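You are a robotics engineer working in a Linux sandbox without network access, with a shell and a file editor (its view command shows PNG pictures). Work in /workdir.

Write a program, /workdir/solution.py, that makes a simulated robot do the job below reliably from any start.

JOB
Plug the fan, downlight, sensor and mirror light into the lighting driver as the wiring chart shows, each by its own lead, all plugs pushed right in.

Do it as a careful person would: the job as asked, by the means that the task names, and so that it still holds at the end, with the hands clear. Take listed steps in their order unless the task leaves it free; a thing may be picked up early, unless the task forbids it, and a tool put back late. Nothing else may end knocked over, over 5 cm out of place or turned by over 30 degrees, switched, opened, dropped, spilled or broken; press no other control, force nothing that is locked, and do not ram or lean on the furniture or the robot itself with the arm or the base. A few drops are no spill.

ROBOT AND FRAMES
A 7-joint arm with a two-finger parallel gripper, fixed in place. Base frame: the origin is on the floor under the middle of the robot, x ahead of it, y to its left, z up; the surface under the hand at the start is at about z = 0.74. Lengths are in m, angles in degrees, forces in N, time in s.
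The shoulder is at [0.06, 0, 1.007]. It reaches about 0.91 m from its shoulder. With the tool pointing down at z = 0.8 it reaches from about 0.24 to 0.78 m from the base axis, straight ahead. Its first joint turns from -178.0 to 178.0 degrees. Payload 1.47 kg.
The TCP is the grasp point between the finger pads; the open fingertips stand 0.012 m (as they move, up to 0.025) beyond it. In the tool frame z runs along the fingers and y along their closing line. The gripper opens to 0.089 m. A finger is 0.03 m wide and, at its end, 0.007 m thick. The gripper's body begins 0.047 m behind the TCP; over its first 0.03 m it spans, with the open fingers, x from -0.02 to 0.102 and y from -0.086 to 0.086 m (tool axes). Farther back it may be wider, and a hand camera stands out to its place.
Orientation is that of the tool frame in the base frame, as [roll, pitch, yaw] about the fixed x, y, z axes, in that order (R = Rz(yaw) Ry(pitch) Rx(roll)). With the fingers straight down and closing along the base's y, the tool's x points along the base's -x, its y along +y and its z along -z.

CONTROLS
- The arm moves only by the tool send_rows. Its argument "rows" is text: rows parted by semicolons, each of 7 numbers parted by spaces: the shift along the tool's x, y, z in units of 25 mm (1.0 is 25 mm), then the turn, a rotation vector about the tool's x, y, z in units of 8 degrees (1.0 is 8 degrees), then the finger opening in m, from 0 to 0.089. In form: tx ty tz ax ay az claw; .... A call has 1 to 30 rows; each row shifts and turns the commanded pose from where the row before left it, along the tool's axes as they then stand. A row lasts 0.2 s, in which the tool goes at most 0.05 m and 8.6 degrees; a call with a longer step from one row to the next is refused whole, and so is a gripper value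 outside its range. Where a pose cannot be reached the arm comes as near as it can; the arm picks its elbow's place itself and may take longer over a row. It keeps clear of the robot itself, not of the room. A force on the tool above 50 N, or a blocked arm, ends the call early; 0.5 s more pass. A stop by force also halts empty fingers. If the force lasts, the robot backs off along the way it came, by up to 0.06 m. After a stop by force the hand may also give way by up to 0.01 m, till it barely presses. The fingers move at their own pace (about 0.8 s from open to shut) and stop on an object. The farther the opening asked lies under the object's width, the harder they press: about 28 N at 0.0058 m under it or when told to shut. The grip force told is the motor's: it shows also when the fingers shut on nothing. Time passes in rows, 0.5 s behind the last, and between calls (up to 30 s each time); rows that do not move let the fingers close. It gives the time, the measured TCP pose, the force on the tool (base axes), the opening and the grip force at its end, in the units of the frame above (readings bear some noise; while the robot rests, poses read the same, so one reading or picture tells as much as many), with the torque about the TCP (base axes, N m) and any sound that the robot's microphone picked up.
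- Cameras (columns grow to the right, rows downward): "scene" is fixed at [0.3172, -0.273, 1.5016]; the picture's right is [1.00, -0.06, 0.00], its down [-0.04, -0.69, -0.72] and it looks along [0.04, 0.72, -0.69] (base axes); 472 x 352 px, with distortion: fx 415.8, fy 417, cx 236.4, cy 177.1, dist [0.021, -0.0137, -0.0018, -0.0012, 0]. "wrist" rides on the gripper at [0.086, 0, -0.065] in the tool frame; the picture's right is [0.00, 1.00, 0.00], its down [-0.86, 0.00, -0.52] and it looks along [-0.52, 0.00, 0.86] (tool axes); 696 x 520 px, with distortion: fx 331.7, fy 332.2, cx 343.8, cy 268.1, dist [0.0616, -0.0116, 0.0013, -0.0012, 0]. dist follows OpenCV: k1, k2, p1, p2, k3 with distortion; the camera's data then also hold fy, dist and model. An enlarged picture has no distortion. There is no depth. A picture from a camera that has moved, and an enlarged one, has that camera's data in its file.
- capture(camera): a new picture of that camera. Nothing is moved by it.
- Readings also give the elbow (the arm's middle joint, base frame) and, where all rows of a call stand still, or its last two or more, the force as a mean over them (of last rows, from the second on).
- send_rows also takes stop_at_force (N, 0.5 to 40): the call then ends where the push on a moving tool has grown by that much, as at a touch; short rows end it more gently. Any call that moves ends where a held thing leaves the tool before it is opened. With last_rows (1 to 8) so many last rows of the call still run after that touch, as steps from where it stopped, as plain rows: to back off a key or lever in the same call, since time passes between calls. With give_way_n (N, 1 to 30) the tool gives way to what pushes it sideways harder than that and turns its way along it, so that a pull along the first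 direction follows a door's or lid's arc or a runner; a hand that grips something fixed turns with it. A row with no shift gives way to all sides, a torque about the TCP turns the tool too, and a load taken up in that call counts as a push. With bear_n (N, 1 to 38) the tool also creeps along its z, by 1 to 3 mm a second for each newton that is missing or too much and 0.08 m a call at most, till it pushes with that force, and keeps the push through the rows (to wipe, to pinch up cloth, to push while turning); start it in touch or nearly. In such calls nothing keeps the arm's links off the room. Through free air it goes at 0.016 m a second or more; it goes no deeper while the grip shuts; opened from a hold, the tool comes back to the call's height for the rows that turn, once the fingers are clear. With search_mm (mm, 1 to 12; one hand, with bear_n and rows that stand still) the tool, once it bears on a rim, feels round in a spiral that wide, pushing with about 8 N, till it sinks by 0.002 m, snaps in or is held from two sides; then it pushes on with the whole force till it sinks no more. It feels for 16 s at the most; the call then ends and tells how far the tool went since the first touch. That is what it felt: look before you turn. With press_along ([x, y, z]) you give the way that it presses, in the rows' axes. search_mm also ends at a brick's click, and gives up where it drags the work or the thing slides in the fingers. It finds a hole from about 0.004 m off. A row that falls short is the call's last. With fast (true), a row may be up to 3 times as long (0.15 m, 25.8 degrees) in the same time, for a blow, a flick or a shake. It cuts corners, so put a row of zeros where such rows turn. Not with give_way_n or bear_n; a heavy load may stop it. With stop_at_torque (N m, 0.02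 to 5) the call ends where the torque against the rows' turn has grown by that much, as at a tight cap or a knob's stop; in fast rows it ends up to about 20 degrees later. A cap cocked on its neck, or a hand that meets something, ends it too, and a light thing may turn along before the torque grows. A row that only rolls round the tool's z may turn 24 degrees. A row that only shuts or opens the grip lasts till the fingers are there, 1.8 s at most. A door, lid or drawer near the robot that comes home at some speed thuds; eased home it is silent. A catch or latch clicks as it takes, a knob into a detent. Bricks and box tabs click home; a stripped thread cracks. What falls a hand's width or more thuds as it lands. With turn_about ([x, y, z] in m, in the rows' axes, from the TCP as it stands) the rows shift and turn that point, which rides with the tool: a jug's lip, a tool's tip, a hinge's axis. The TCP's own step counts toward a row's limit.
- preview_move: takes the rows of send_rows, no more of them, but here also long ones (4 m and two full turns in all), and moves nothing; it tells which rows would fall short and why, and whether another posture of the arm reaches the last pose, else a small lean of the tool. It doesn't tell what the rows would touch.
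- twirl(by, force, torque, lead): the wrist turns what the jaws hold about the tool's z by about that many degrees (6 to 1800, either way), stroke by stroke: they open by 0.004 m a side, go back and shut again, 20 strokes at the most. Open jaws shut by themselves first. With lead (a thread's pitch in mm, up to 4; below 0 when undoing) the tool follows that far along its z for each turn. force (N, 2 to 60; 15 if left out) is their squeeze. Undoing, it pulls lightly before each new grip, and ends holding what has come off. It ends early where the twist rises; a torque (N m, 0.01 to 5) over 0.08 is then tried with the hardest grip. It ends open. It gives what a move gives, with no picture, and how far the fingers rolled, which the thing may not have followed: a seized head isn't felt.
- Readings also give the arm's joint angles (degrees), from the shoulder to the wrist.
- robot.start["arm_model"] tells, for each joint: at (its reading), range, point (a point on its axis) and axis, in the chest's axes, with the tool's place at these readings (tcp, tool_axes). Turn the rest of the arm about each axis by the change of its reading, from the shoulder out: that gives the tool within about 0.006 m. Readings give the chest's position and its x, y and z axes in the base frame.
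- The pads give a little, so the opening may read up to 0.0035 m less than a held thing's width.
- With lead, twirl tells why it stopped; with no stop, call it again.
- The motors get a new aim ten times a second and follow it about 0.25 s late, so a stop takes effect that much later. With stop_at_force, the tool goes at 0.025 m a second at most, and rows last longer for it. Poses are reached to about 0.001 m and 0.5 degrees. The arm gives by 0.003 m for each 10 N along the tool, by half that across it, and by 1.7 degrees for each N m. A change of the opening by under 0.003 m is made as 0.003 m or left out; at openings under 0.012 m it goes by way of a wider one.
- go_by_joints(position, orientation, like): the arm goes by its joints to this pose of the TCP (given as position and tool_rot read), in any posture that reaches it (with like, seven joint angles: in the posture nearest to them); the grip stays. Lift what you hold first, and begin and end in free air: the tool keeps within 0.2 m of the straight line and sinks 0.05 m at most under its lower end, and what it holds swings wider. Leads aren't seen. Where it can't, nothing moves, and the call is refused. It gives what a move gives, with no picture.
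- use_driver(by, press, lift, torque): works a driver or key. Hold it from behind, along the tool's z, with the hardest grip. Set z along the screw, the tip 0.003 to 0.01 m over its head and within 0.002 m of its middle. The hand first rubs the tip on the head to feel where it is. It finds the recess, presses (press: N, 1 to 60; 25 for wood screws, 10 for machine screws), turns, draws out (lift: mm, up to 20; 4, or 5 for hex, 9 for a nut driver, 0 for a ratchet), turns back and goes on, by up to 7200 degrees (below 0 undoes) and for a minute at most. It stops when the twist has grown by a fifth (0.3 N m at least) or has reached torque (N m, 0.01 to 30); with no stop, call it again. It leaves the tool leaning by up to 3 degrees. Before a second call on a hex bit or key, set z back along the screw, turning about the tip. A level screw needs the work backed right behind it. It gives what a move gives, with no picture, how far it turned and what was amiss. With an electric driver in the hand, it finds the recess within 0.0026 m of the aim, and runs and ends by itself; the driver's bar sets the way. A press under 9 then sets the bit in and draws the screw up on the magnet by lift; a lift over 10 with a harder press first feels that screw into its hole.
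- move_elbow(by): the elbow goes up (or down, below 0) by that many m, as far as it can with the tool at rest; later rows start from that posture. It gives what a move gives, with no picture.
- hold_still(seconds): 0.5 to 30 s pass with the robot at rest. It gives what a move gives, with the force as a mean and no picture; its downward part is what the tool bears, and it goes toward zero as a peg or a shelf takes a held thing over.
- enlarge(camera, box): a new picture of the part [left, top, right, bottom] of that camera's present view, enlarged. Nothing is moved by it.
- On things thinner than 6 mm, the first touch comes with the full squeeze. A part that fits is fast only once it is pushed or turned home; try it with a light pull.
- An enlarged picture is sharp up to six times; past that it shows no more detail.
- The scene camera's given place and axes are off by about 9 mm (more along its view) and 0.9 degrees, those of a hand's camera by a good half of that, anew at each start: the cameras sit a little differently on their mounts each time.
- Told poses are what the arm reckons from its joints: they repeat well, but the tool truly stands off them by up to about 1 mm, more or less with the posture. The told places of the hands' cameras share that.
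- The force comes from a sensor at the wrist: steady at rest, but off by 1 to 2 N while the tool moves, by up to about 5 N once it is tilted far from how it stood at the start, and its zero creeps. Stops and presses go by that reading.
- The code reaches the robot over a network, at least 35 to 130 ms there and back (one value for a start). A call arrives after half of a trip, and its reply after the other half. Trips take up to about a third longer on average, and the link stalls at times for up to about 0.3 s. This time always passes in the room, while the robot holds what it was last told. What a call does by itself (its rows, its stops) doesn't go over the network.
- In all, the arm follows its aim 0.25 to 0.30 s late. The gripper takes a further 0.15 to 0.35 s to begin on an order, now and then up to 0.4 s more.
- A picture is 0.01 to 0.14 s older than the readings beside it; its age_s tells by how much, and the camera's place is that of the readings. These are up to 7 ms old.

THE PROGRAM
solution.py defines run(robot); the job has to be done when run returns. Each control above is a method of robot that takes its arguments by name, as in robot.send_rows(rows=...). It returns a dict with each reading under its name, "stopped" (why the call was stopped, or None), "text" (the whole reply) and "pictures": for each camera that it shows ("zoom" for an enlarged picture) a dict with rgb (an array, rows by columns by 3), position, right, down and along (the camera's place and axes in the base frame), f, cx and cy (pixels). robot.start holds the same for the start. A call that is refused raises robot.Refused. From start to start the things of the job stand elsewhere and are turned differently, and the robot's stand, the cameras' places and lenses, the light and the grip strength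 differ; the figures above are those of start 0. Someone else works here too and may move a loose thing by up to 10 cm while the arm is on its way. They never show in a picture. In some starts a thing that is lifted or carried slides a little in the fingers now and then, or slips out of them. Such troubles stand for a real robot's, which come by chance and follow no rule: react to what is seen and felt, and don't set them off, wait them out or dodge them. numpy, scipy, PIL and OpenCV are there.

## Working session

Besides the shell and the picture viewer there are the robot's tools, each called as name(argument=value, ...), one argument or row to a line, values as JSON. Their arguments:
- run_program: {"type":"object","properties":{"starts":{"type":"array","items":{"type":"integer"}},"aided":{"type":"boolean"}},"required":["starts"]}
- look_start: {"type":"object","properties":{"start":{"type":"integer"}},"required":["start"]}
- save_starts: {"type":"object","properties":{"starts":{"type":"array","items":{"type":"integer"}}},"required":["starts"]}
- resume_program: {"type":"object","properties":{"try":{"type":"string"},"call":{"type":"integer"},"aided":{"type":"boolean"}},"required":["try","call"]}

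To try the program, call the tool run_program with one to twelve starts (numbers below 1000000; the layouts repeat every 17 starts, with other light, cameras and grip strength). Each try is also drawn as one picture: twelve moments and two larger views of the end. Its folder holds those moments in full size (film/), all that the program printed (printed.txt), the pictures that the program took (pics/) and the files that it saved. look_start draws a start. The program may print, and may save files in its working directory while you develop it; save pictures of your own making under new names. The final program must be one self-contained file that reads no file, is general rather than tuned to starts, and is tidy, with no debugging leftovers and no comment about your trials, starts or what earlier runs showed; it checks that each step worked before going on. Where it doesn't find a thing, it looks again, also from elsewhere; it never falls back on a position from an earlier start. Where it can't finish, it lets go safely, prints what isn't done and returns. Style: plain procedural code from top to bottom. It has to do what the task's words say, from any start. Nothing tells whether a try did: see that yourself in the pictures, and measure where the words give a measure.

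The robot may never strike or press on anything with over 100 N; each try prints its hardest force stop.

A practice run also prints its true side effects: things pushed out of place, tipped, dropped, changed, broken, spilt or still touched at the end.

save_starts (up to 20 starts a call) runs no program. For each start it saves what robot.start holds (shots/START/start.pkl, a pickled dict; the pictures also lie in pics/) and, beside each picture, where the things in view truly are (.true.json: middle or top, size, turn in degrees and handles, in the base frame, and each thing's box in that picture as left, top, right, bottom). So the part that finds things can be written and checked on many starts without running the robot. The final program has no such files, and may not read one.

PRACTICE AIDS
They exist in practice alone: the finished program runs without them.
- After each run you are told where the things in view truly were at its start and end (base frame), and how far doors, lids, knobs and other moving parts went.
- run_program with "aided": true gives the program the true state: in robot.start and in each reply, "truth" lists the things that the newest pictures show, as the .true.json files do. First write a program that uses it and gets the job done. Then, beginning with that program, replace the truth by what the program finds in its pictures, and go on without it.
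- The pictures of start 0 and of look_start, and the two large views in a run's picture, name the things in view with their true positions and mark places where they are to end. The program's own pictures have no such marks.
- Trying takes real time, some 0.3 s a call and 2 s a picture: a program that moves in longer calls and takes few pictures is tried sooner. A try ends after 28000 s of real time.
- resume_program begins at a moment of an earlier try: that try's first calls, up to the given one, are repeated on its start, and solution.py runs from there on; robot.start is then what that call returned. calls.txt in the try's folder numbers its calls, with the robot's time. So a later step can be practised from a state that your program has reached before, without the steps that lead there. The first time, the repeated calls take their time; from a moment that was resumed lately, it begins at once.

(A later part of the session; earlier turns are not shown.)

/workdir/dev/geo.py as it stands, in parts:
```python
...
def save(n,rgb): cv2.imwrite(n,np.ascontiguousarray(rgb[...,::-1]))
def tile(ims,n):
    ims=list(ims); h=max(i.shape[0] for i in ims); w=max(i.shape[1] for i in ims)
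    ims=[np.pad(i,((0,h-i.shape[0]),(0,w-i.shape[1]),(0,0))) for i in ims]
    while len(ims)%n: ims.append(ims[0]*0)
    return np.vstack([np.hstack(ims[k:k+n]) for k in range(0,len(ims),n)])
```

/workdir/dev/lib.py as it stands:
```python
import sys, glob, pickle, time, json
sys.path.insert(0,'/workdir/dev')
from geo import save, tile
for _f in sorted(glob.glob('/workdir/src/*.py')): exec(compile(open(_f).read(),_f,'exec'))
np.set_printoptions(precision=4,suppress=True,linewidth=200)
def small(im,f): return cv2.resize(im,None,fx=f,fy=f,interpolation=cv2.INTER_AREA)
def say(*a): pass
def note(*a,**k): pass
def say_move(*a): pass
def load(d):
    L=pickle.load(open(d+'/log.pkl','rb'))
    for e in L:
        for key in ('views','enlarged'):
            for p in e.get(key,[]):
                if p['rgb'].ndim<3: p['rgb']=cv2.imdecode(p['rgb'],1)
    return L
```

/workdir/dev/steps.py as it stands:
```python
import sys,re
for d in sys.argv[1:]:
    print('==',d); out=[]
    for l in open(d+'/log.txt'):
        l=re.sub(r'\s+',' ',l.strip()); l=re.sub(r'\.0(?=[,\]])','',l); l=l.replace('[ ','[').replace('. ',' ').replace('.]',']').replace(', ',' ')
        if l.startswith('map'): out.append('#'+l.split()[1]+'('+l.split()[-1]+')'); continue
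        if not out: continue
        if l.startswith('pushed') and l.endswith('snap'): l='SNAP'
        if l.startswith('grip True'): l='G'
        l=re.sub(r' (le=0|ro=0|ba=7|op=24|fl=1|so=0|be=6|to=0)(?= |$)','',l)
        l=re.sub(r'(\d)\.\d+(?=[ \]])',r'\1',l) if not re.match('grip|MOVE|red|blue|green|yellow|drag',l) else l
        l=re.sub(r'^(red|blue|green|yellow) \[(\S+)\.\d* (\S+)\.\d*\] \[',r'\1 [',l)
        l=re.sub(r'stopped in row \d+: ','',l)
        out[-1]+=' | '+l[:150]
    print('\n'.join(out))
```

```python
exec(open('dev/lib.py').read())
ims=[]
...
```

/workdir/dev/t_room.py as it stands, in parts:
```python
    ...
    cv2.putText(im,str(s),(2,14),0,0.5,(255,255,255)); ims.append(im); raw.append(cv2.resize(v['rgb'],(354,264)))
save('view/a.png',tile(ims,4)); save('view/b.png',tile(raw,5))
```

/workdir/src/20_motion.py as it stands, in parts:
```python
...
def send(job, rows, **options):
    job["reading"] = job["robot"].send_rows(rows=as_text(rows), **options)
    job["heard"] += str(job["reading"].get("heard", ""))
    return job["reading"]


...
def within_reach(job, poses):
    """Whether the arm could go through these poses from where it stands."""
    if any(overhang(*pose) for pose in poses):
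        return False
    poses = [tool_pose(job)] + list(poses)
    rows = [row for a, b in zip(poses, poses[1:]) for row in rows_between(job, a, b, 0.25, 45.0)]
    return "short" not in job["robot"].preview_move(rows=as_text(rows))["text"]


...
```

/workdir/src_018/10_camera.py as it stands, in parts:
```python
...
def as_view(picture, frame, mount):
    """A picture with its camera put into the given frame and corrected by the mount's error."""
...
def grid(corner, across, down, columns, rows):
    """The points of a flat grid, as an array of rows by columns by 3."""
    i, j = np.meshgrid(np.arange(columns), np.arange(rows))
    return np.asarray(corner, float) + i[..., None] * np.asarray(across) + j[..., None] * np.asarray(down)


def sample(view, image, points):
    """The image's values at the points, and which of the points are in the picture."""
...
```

```bash
cd /workdir; python3 dev/steps.py runs/020_start{25,26,10} | cut -c1-330; grep -h pushed runs/020_start25/log.txt
```

```text
== runs/020_start25
#0(0) | yellow [-231 61 7] [-101 0 1] -> -0.18 | plug in tu=0 | G | SNAP
#1(1) | yellow [-151 6 7] [30 0 0] -> 0.023 | plug in tu=-360 | G | SNAP
#2(2) | lay out [-189 267 2 ] [250 250] tu=0 ba=0 fl=-2 be=4 from 272 to [-230 400] -75 | G | held 0.0035
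#3(2) | lay out [-234 402 2] [250 250] tu=0 ba=0 fl=-2 be=4 from 288 to [-230 400] -75 | G | held 0.0035
#4(2) | red [-117 190 7] [-83 0 -1] -> 0.326 | plug in tu=0 | G | SNAP
#5(3) | red [-199 148.5] [-199 148 7] [-73 0 0] -> -0.023 | plug in tu=0 | G | SNAP
#6(4) | lay out [-148 -326 0] [167 333] tu=-360 ba=0 fl=-2 be=2 to=0 from 354 to [-270 -120] 60 | G | held 0.0016
#7(4) | lay out [-256 -103 5 ] [211 289] tu=-360 le=12 ro=-10 ba=0 fl=-2 be=0 to=0 from 146 to [-230 360] -60 | G | MOVE [-170 -105 405] [-304 12 -10] got [-221 -104 291] [-304 12 -10] F [0 0 0] 0.0008 J [13 -33 13 139 19 62 96] the force on the tool changed by | held 0.0008
#8(4) | no hold [-278 -14 7] True | no hold [-250 -38 7] True | blue [-209 -59 7] [-31 0 -2] -> 0.069 | plug in tu=0 fl=4 be=2 to=0.09 | G | SNAP
#9(5) | lay out [-255 32 7 ] [287] tu=0 ba=0 fl=-2 from 180 to [-90 20] 105 | G | held 0.0031
#10(5) | lay out [-257 60 13] [274] tu=-360 ba=0 fl=-2 from 157 to [-130 -100] 90 | G | held 0.0027
#11(5) | blue [-176 7 7] [108 0 -1] -> 0.181 | plug in tu=-360 to=0.18 | G | SNAP
#12(6) | lay out [-128 -407 2 ] [250 250] tu=-360 ba=0 fl=-2 be=4 to=0 from 91 to [-230 -440] 75 | G | held 0.002
#13(6) | green [-236 -203.7] [-235 -204 7] [62 0 -1] -> -0.069 | plug in tu=-360 | G | SNAP
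#14(7) | green [-92 -202 7] [12 0 -1] -> -0.325 | plug in tu=-360 | G | SNAP
#15(8) | real 1709 maps 16
== runs/020_start26
#0(0) | yellow [-203 57 7] [-112 0 2] -> -0.18 | plug in tu=0 | G | SNAP
#1(1) | yellow [-160 4.1] [-161 4 7] [221 0 -1] -> 0.023 | plug in tu=-360 to=0.0248 | G | SNAP
#2(2) | lay out [-172 381 2 ] [250 251] tu=0 ba=0 fl=-2 be=4 from 292 to [-230 400] -75 | G | held 0.0035
#3(2) | red [-124 189 7] [-89 0 2] -> 0.325 | plug in tu=0 le=10 be=3.45 | G | SNAP
#4(3) | red [-198 146.8] [-198 147 7] [-73 0 1] -> -0.023 | plug in tu=0 | G | SNAP
#5(4) | lay out [-28 -294 2 ] [249 251] tu=-180 le=-12 ba=0 fl=-2 be=0 to=0 from 431 to [-290 -60] 45 | G | held 0.0027
#6(4) | blue [-117 135 7] [34 0 2] -> 0.069 | blue [-142 137 7] [50 0 1] -> 0.18 | lay out [-246 -20 3] [178 323] tu=-360 ba=0 fl=-2 be=5 from 148 to [-270 440] -60 | G | held 0.0035
#7(4) | lay out [-253 440 3] [220 281] tu=-360 ba=0 fl=-2 be=5 from 218 to [-230 360] -60 | MOVE [-253 440 98] [-232 0 0] got [-253 440 146] [-232 0 0] F [1 -1 -2] 0.0245 J [110 43 -7 68 5 69 109] the arm was blocked (arm near th
#8(4) | lay out [-256 442 4] [221 279] tu=-360 ba=0 op=16 fl=-2 to=0 from 221 to [-230 380] -60 | G | held 0.0032
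#9(4) | blue [-38 247 11] [-49 -15 2] -> 0.18 | plug in tu=0 ro=8 fl=4 be=3.47 | G | search 4 [-9 0 -0] | SNAP
#10(5) | blue [-73 138 7] [-33 0 -3] -> 0.069 | plug in tu=0 | G | SNAP
#11(6) | lay out [-111 -287 2 ] [249 251] tu=-360 ba=0 fl=-2 be=4 from 128 to [-170 -440] 90 | G | held 0.0008
#12(6) | green [-81 -210 7] [92 0 -2] -> -0.325 | plug in tu=-360 | G | SNAP
#13(7) | green [-196 -180 7] [84 0 -1] -> -0.069 | plug in tu=-360 | G | SNAP
#14(8) | real 1292 maps 15
== runs/020_start10
#0(0) | yellow [-222 135 7] [-81 0 1] -> -0.18 | plug in tu=0 | G | SNAP
#1(1) | yellow [-123 153 7] [57 0 -2] -> 0.023 | plug in tu=-360 ro=-8 op=20 be=3 to=0.231 | G | SNAP
#2(2) | lay out [-49 323 2 ] [250 250] tu=0 ba=0 fl=-2 be=4 to=0 from 277 to [-230 400] -75 | G | held 0.0009
#3(2) | red [-236 169 7] [-59 0 1] -> -0.023 | plug in tu=0 | G | SNAP
#4(3) | red [-97 149 7] [8 0 -1] -> 0.325 | plug in tu=0 | G | SNAP
#5(4) | no hold [-24 -343 3 ] False | lay out [-52 -313 1] [200 300] tu=-360 ro=-10 ba=0 fl=-2 be=0 from 371 to [-230 120] 75 | grip False short 2.0 width 0.0
#6(4) | lay out [-54 -267 2 ] [155 345] tu=-360 ro=-10 ba=0 fl=-2 be=0 from 352 to [-90 0] 105 | grip False short 2.7 width 0.0
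#7(4) | lay out [-26 -343 2 ] [250 250] tu=-360 le=12 ba=0 fl=-2 be=0 to=0 from 95 to [-290 340] -45 | G | held 0.0025
#8(4) | blue [-111 183 7] [-24 0 -0] -> 0.18 | plug in tu=0 ba=12 to=0.0213 | G | SNAP
#9(5) | blue [-88 137 7] [-8 0 1] -> 0.069 | plug in tu=0 | G | SNAP
#10(6) | lay out [-250 -239 2 ] [250 250] tu=-360 ba=0 fl=-2 be=4 from 441 to [-230 -440] 75 | G | held 0.0031
#11(6) | green [-87 -237 7] [74 0 -1] -> -0.324 | plug in tu=-360 | G | SNAP
#12(7) | green [-193 -180 7] [75 0 -1] -> -0.069 | plug in tu=-360 | G | SNAP
#13(8) | real 1063 maps 14
   pushed [-1.  -0.5 -1. ] snap
   pushed [ 1.  -0.5 -0.4] snap
   pushed [-0.6 -1.1 -0.8] snap
   pushed [-0.7 -0.3 -0.5] snap
   pushed [ 0.   0.1 -0.4] snap
   pushed [ 1.2 -1.1 -0.6] snap
   pushed [ 1.6  0.3 -1.6] snap
   pushed [ 0.7  0.3 -0.1] snap
```

```bash
cd /workdir && for d in runs/020_*; do echo $d $(tail -1 $d/log.txt) moves $(grep -c MOVE $d/log.txt) miss $(grep -c 'grip False' $d/log.txt) search $(grep -c search $d/log.txt) shift $(grep -c shift $d/log.txt) held $(grep held $d/log.txt | awk '{printf "%s ", $2*1000}') $(grep -o 'thud\|pop' $d/log.txt | tr '\n' ' '); done; grep -h MOVE runs/020_*/log.txt | cut -c1-200; ls runs/020_start25 runs/020_start25/film
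```

```text
runs/020_start1 real 963 maps 12 moves 0 miss 0 search 0 shift 0 held 3 2.7 3.4
runs/020_start10 real 1063 maps 14 moves 0 miss 2 search 0 shift 0 held 0.9 2.5 3.1
runs/020_start12 real 811 maps 11 moves 0 miss 0 search 0 shift 0 held 2.5 2.5
runs/020_start15 real 1069 maps 13 moves 0 miss 0 search 0 shift 0 held 3.6 2.4 3.2 0.4
runs/020_start17 real 933 maps 12 moves 0 miss 0 search 1 shift 0 held 1.5 3 2.7
runs/020_start20 real 1085 maps 13 moves 0 miss 0 search 2 shift 0 held 0.5 3.1 2.9
runs/020_start21 real 966 maps 12 moves 0 miss 0 search 0 shift 0 held 3.5 3.3 2.4
runs/020_start25 real 1709 maps 16 moves 1 miss 0 search 0 shift 0 held 3.5 3.5 1.6 0.8 3.1 2.7 2
runs/020_start26 real 1292 maps 15 moves 1 miss 0 search 1 shift 0 held 3.5 2.7 3.5 3.2 0.8
runs/020_start5 real 787 maps 11 moves 0 miss 0 search 0 shift 0 held 1.7 2.3
runs/020_start6 real 942 maps 12 moves 0 miss 0 search 0 shift 0 held 2.7 1.4 0.7
runs/020_start7 real 1036 maps 13 moves 2 miss 0 search 0 shift 0 held 2.9 0 0 3.1 1.6
   MOVE [-170, -105, 405] [-304, 12, -10] got [-221, -104, 291] [-304, 12, -10] F [0, 0, 0] 0.0008 J [13, -33, 13, 139, 19, 62, 96] stopped in row 6: the force on the tool changed by 
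   MOVE [-253, 440, 98] [-232, 0, 0] got [-253, 440, 146] [-232, 0, 0] F [1, -1, -2] 0.0245 J [110, 43, -7, 68, 5, 69, 109] stopped in row 2: the arm was blocked (arm near th 
   MOVE [-231, -67, 119] [-210, 0, 0] got [-213, -38, 165] [-210, 0, 0] F [0, 1, 0] 0.0 J [31, -4, 26, 131, 2, 52, 41] stopped in row 3: the held thing left the tool; th 
   MOVE [-120, 270, 307] [0, -6, 0] got [-99, 251, 273] [0, -4, 0] F [0, 0, 0] 0.0239 J [77, 54, 11, 28, -6, 102, -142] None 
runs/020_start25:
calls.txt
film
film.png
log.pkl
log.txt
pics
printed.txt
solution.py

runs/020_start25/film:
00_0s.png
01_39s.png
02_76s.png
03_123s.png
04_192s.png
05_274s.png
06_391s.png
07_549s.png
08_755s.png
09_888s.png
10_1041s.png
11_1175s.png
```

```bash
cd /workdir && ls runs/020_start25/pics | grep -c true; head -c 900 shots/6/pics/000_scene.true.json; echo; grep -n "blocked" -r runs/020_start26/*.txt | cut -c1-400; ls runs/020_start25/pics | tail -12; python3 - <<'EOF'
import pickle
L=pickle.load(open('/workdir/runs/020_start25/log.pkl','rb'))
print([(e['kind'],round(e['time'])) for e in L if e['kind'] in('map','hand')])
print(L[0]['views'][0].keys())
EOF
```

```text
0
{"time_s": 0.0, "things": [{"name": "blue lead", "centre": [0.508, 0.307, 0.743], "corners": [[0.593, 0.238, 0.742], [0.438, 0.41, 0.747], [0.407, 0.379, 0.747], [0.57, 0.221, 0.742]], "top_z": 0.747, "box": [231, 201, 270, 296]}, {"name": "blue plug", "centre": [0.391, 0.396, 0.747], "size": [0.014, 0.014, 0.05], "yaw": -2.0, "tilt": 90, "foot_top_z": [0.74, 0.754], "box": [225, 188, 233, 205]}, {"name": "blue plug", "centre": [0.422, 0.426, 0.747], "size": [0.014, 0.014, 0.05], "yaw": -25.0, "tilt": 90, "foot_top_z": [0.74, 0.754], "box": [242, 185, 250, 202]}, {"name": "yellow lead", "centre": [0.204, 0.512, 0.743], "corners":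 [[0.143, 0.6, 0.742], [0.12, 0.581, 0.742], [0.268, 0.405, 0.747], [0.301, 0.434, 0.747]], "top_z": 0.747, "box": [184, 106, 209, 171]}, {"name": "yellow plug", "centre": [0.283, 0.388, 0.747], "size": [0.014, 0.014, 0.05], "yaw": -130.0, "tilt": 90, "foot_top_z
runs/020_start26/log.txt:37:   MOVE [-253, 440, 98] [-232, 0, 0] got [-253, 440, 146] [-232, 0, 0] F [1, -1, -2] 0.0245 J [110, 43, -7, 68, 5, 69, 109] stopped in row 2: the arm was blocked (arm near th 
667_wrist.json
667_wrist.png
676_zoom.json
676_zoom.png
687_wrist.json
687_wrist.png
689_wrist.json
689_wrist.png
691_wrist.json
691_wrist.png
693_wrist.json
693_wrist.png
[('map', 57), ('hand', 98), ('map', 118), ('hand', 157), ('map', 185), ('map', 263), ('map', 340), ('hand', 375), ('map', 395), ('hand', 432), ('map', 454), ('map', 569), ('map', 647), ('hand', 696), ('map', 716), ('map', 789), ('map', 870), ('hand', 912), ('map', 942), ('map', 1034), ('hand', 1076), ('map', 1107), ('hand', 1147), ('map', 1175)]
dict_keys(['position', 'right', 'down', 'along', 'f', 'cx', 'cy', 'fy', 'dist', 'model', 'age_s', 'rgb'])
```

```bash
cd /workdir && cat > dev/t_seat.py <<'EOF'
exec(open('dev/lib.py').read())
ims=[]
for d in sys.argv[1:2]:
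    for k,e in enumerate([e for e in load(d) if e['kind']=='map']):
        if k<int(sys.argv[2]): continue
        V=[as_view(p,e['frame'],e['mount']) for p in e['views']]
        v=min(V,key=lambda v:abs(v['eye'][1]-0.05))
        pts=grid([0.012,0.09,0.043],[0,-0.0003,0],[-0.0003,0,0],600,230)
        im=sample(v,v['rgb'],pts)[0].copy(); cv2.line(im,(0,40),(600,40),(255,255,255),1); cv2.line(im,(0,140),(600,140),(255,255,255),1)
        cv2.putText(im,str(k),(2,14),0,0.5,(255,255,255)); ims.append(im)
save('view/a.png',tile(ims,3))
EOF
python3 dev/t_seat.py runs/020_start25 7
```

```text
(no output)
```

View /workdir/view/a.png

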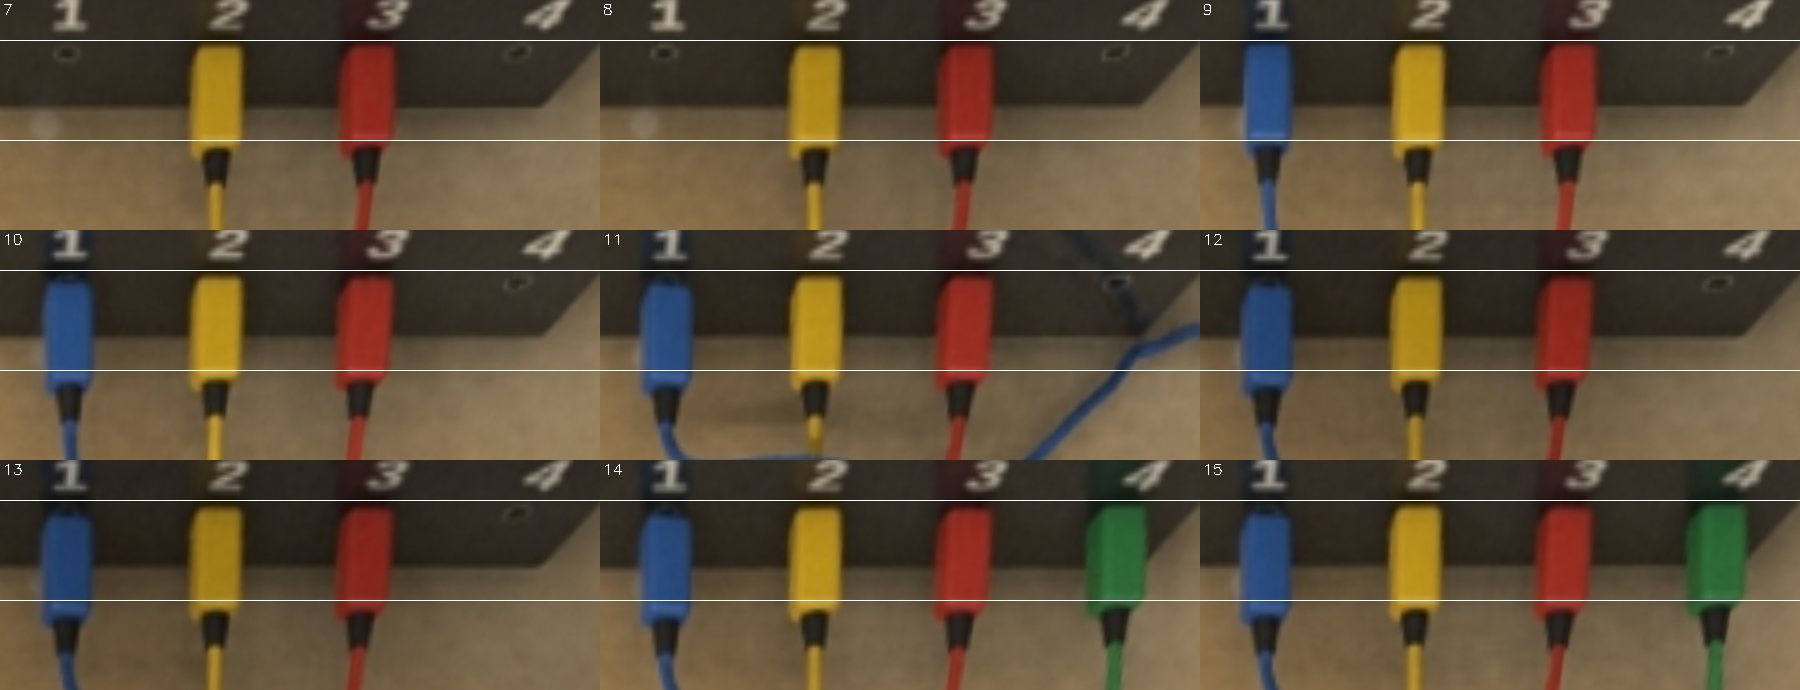

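```bash
cd /workdir && python3 - <<'EOF'
import pickle
L=pickle.load(open('/workdir/runs/020_start26/log.pkl','rb'))
print([(e['kind'],round(e['time'])) for e in L][14:32])
EOF
awk '$2>535 && $2<610' runs/020_start26/calls.txt | tr '\n' ';' | sed 's/ s / /g; s/send_rows/S/g; s/preview_move/P/g' | cut -c1-1500; tail -2 runs/020_start25/calls.txt; python3 - <<'EOF'
import cv2,glob,numpy as np
fs=sorted(glob.glob('/workdir/runs/020_start26/film/*')); print([f[-12:] for f in fs])
EOF
```

```text
[('map', 300), ('close', 309), ('hover', 315), ('hand', 337), ('map', 358), ('cable', 369), ('map', 460), ('close', 469), ('close', 476), ('cable', 485), ('map', 580), ('cable', 591), ('map', 616), ('cable', 626), ('map', 712), ('close', 721), ('hover', 727), ('hand', 744)]
294 538.9 S;295 544.6 S;296 550.4 S;297 555.5 S;298 556.4 S;299 558.0 S;300 559.2 S;301 561.9 S;302 563.7 S;303 564.5 S;304 567.0 S;305 571.2 go_by_joints;306 573.3 S;307 573.4 capture;308 575.8 S;309 576.0 capture;310 577.6 S;311 577.7 capture;312 579.6 S;313 579.7 capture;314 586.3 S;315 586.4 capture;316 586.5 enlarge;317 588.4 S;318 588.5 capture;319 588.6 enlarge;320 590.6 S;321 590.8 capture;322 590.9 enlarge;323 591.8 P;324 598.5 S;325 599.3 S;326 600.2 S;327 601.0 S;328 602.8 S;329 608.5 go_by_joints;
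636 1174.6 s send_rows
637 1174.7 s capture
['lm/00_0s.png', 'm/01_38s.png', 'm/02_86s.png', '/03_124s.png', '/04_184s.png', '/05_261s.png', '/06_324s.png', '/07_460s.png', '/08_635s.png', '/09_782s.png', '/10_916s.png', '11_1054s.png']
```

View /workdir/runs/020_start26/film.png

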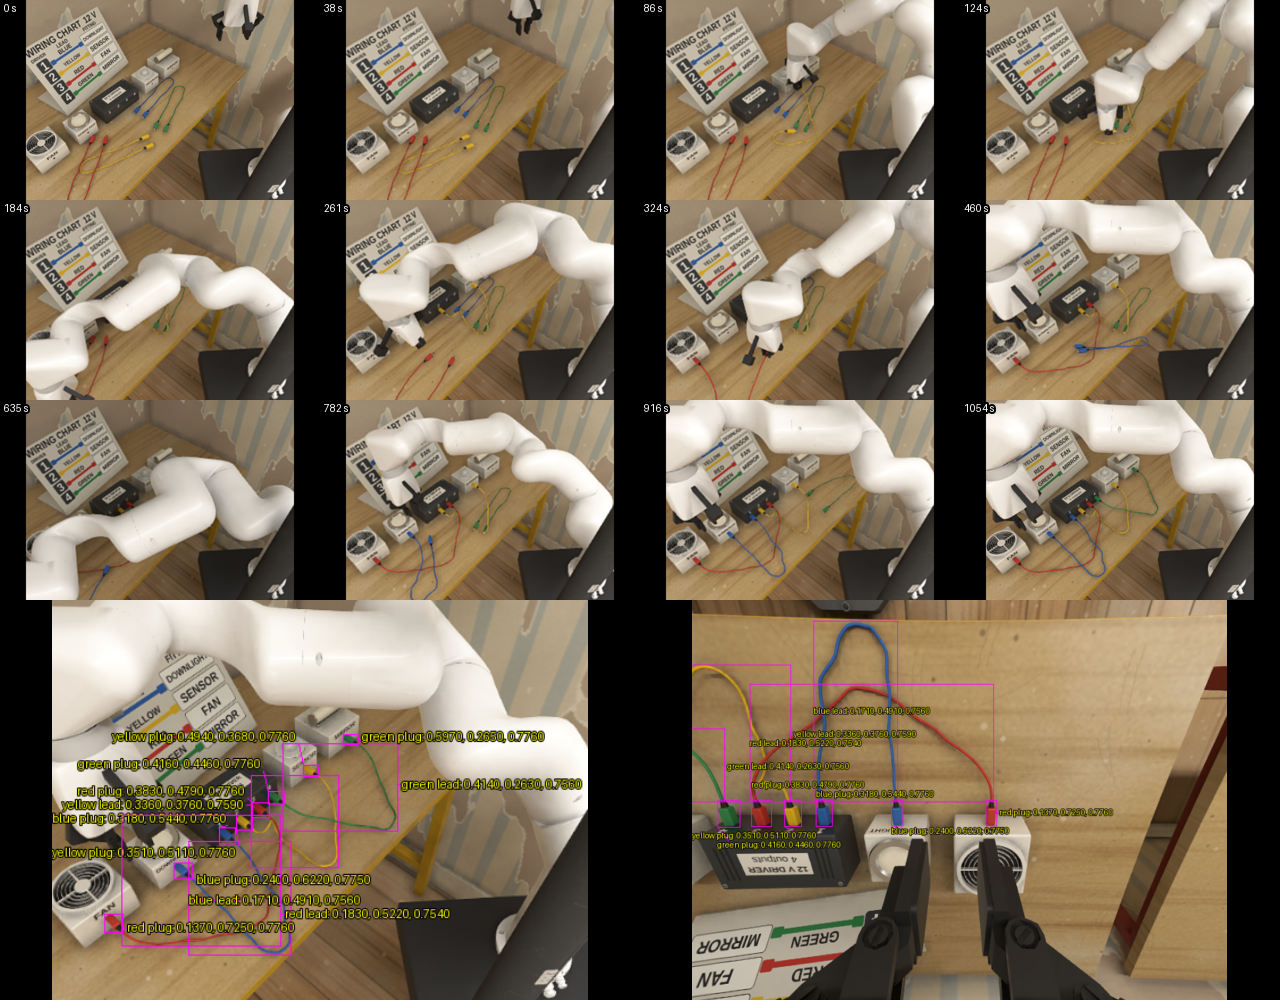

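```bash
cd /workdir && cp -r src src_020 && cat > solution.py <<'EOF'
def run(robot):
    print(robot.start["stopped"]); print(robot.start["text"][:700])
    r = robot.send_rows(rows="0 0 1 0 0 0 0.024; 0 0 1 0 0 0 0.024")
    print(r["stopped"], r["text"][:700])
EOF
```

```text
(no output)
```

resume_program(
  try="020_start26",
  call=327,
  aided=true,
)

```text
start 26: the program ran to its end; ended at 602 s after 1 calls; force stops 0; side effects: none; picture: runs/021_start26/film.png
truly, at the start (base frame, m): blue lead middle [0.482, 0.348, 0.743]; blue plug middle [0.35, 0.415, 0.747], turned -12.0 degrees; blue plug middle [0.375, 0.45, 0.747], turned 4.0 degrees; yellow lead middle [0.16, 0.544, 0.743]; yellow plug middle [0.194, 0.402, 0.747], turned -52.0 degrees; yellow plug middle [0.235, 0.417, 0.747], turned 129.0 degrees; red lead middle [0.092, 0.628, 0.744]; red plug middle [0.23, 0.571, 0.747], turned -10.0 degrees; red plug middle [0.238, 0.621, 0.747], turned -5.0 degrees; green lead middle [0.412, 0.289, 0.743]; green plug middle [0.271, 0.332, 0.747], turned -56.0 degrees; green plug middle [0.29, 0.371, 0.747], turned -106.0 degrees
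truly, at the end (base frame, m): blue lead middle [-0.076, 0.622, 0.674]; blue plug middle [0.106, 0.555, 0.75], turned 68.0 degrees; yellow plug middle [0.351, 0.511, 0.776], turned -123.0 degrees; red lead middle [0.183, 0.523, 0.754]; red plug middle [0.383, 0.479, 0.776], turned -130.0 degrees
None
time_s: 601.0
position: [-0.1131, 0.6387, 0.893]
tool_rot: [-179.8, 0.0, -6.8]
contact_force: [0.3, -0.9, 0.2]
wrist_torque: [0.14, 0.03, -0.02]
grip_width: 0.0245
grasp_force: 0.0
joint angles: [109.8, 42.9, -7.4, 67.8, 5.3, 69.5, 109.3]
elbow: [-0.014, 0.2261, 1.1859]
joints allow a turn about the tool's z of: [0.0, -310.0]
chest position: [-0.0001, -0.0, 1.0068]
chest axes: [[1.0, 0.0, 0.0], [0.0, 1.0, 0.0], [0.0, 0.0, 1.0]]
stops so far: 1
stopped in row 2: the arm was blocked (arm near the robot's body); the commanded pose is now the measured one time_s: 602.0
position: [-0.1123, 0.6382, 0.8825]
tool_rot: [179.7, -0.2, -6.8]
contact_force: [0.5, -0.9, -2.4]
wrist_torque: [0.1, 0.06, 0.0]
grip_width: 0.0245
grasp_force: 0.0
joint angles: [109.6, 43.5, -7.1, 68.3, 5.1, 68.8, 109.4]
elbow: [-0.014, 0.2282, 1.184]
joints allow a turn about the tool's z of: [0.0, -310.0]
chest position: [-0.0001, 0.0002, 1.0068]
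chest axes: [[1.0, 0.0, 0.0], [0.0, 1.0, -0.0002], [0.0, 0.0002, 1.0]]
stops so far: 2
stopped in row 2: the arm was blocked (arm near the robot's body); the commanded pose is now the measured one
```

```bash
cd /workdir && cat dev/maps.py; python3 dev/maps.py runs/020_start26 runs/020_start25
```

```text
exec(open('dev/lib.py').read())
import os
def mosaic(e,step=0.002):
    pts=grid([0.05,0.5,0.007],[0,-step,0],[-step,0,0],int(1.0/step),int(0.36/step))
    out=np.zeros(pts.shape,np.uint8); best=np.full(pts.shape[:2],np.inf)
    job=dict(table_colour=e['table_colour'])
    for p in e['views']:
        v=as_view(p,e['frame'],e['mount']); im,ins=sample(v,cv2.GaussianBlur(v['rgb'],(0,0),0.6),pts)
        d=np.where(colours_at(job,v,pts,np.zeros(v['rgb'].shape[:2],np.uint8))==HIDDEN,np.inf,np.linalg.norm(pts-v['eye'],axis=-1))
        out[d<best]=im[d<best]; best=np.minimum(best,d)
    return out
if __name__=='__main__':
    ims=[]
    for d in sys.argv[1:]:
        L=[e for e in load(d) if e['kind']=='map']
        for k,e in enumerate(L):
            im=mosaic(e); cv2.putText(im,f"{d.split('start')[-1]}:{k} t={e['time']:.0f}",(3,175),0,0.45,(255,255,255),1); ims.append(im)
        while len(ims)%3: ims.append(ims[0]*0)
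    save('view/a.png',tile(ims,3))
```

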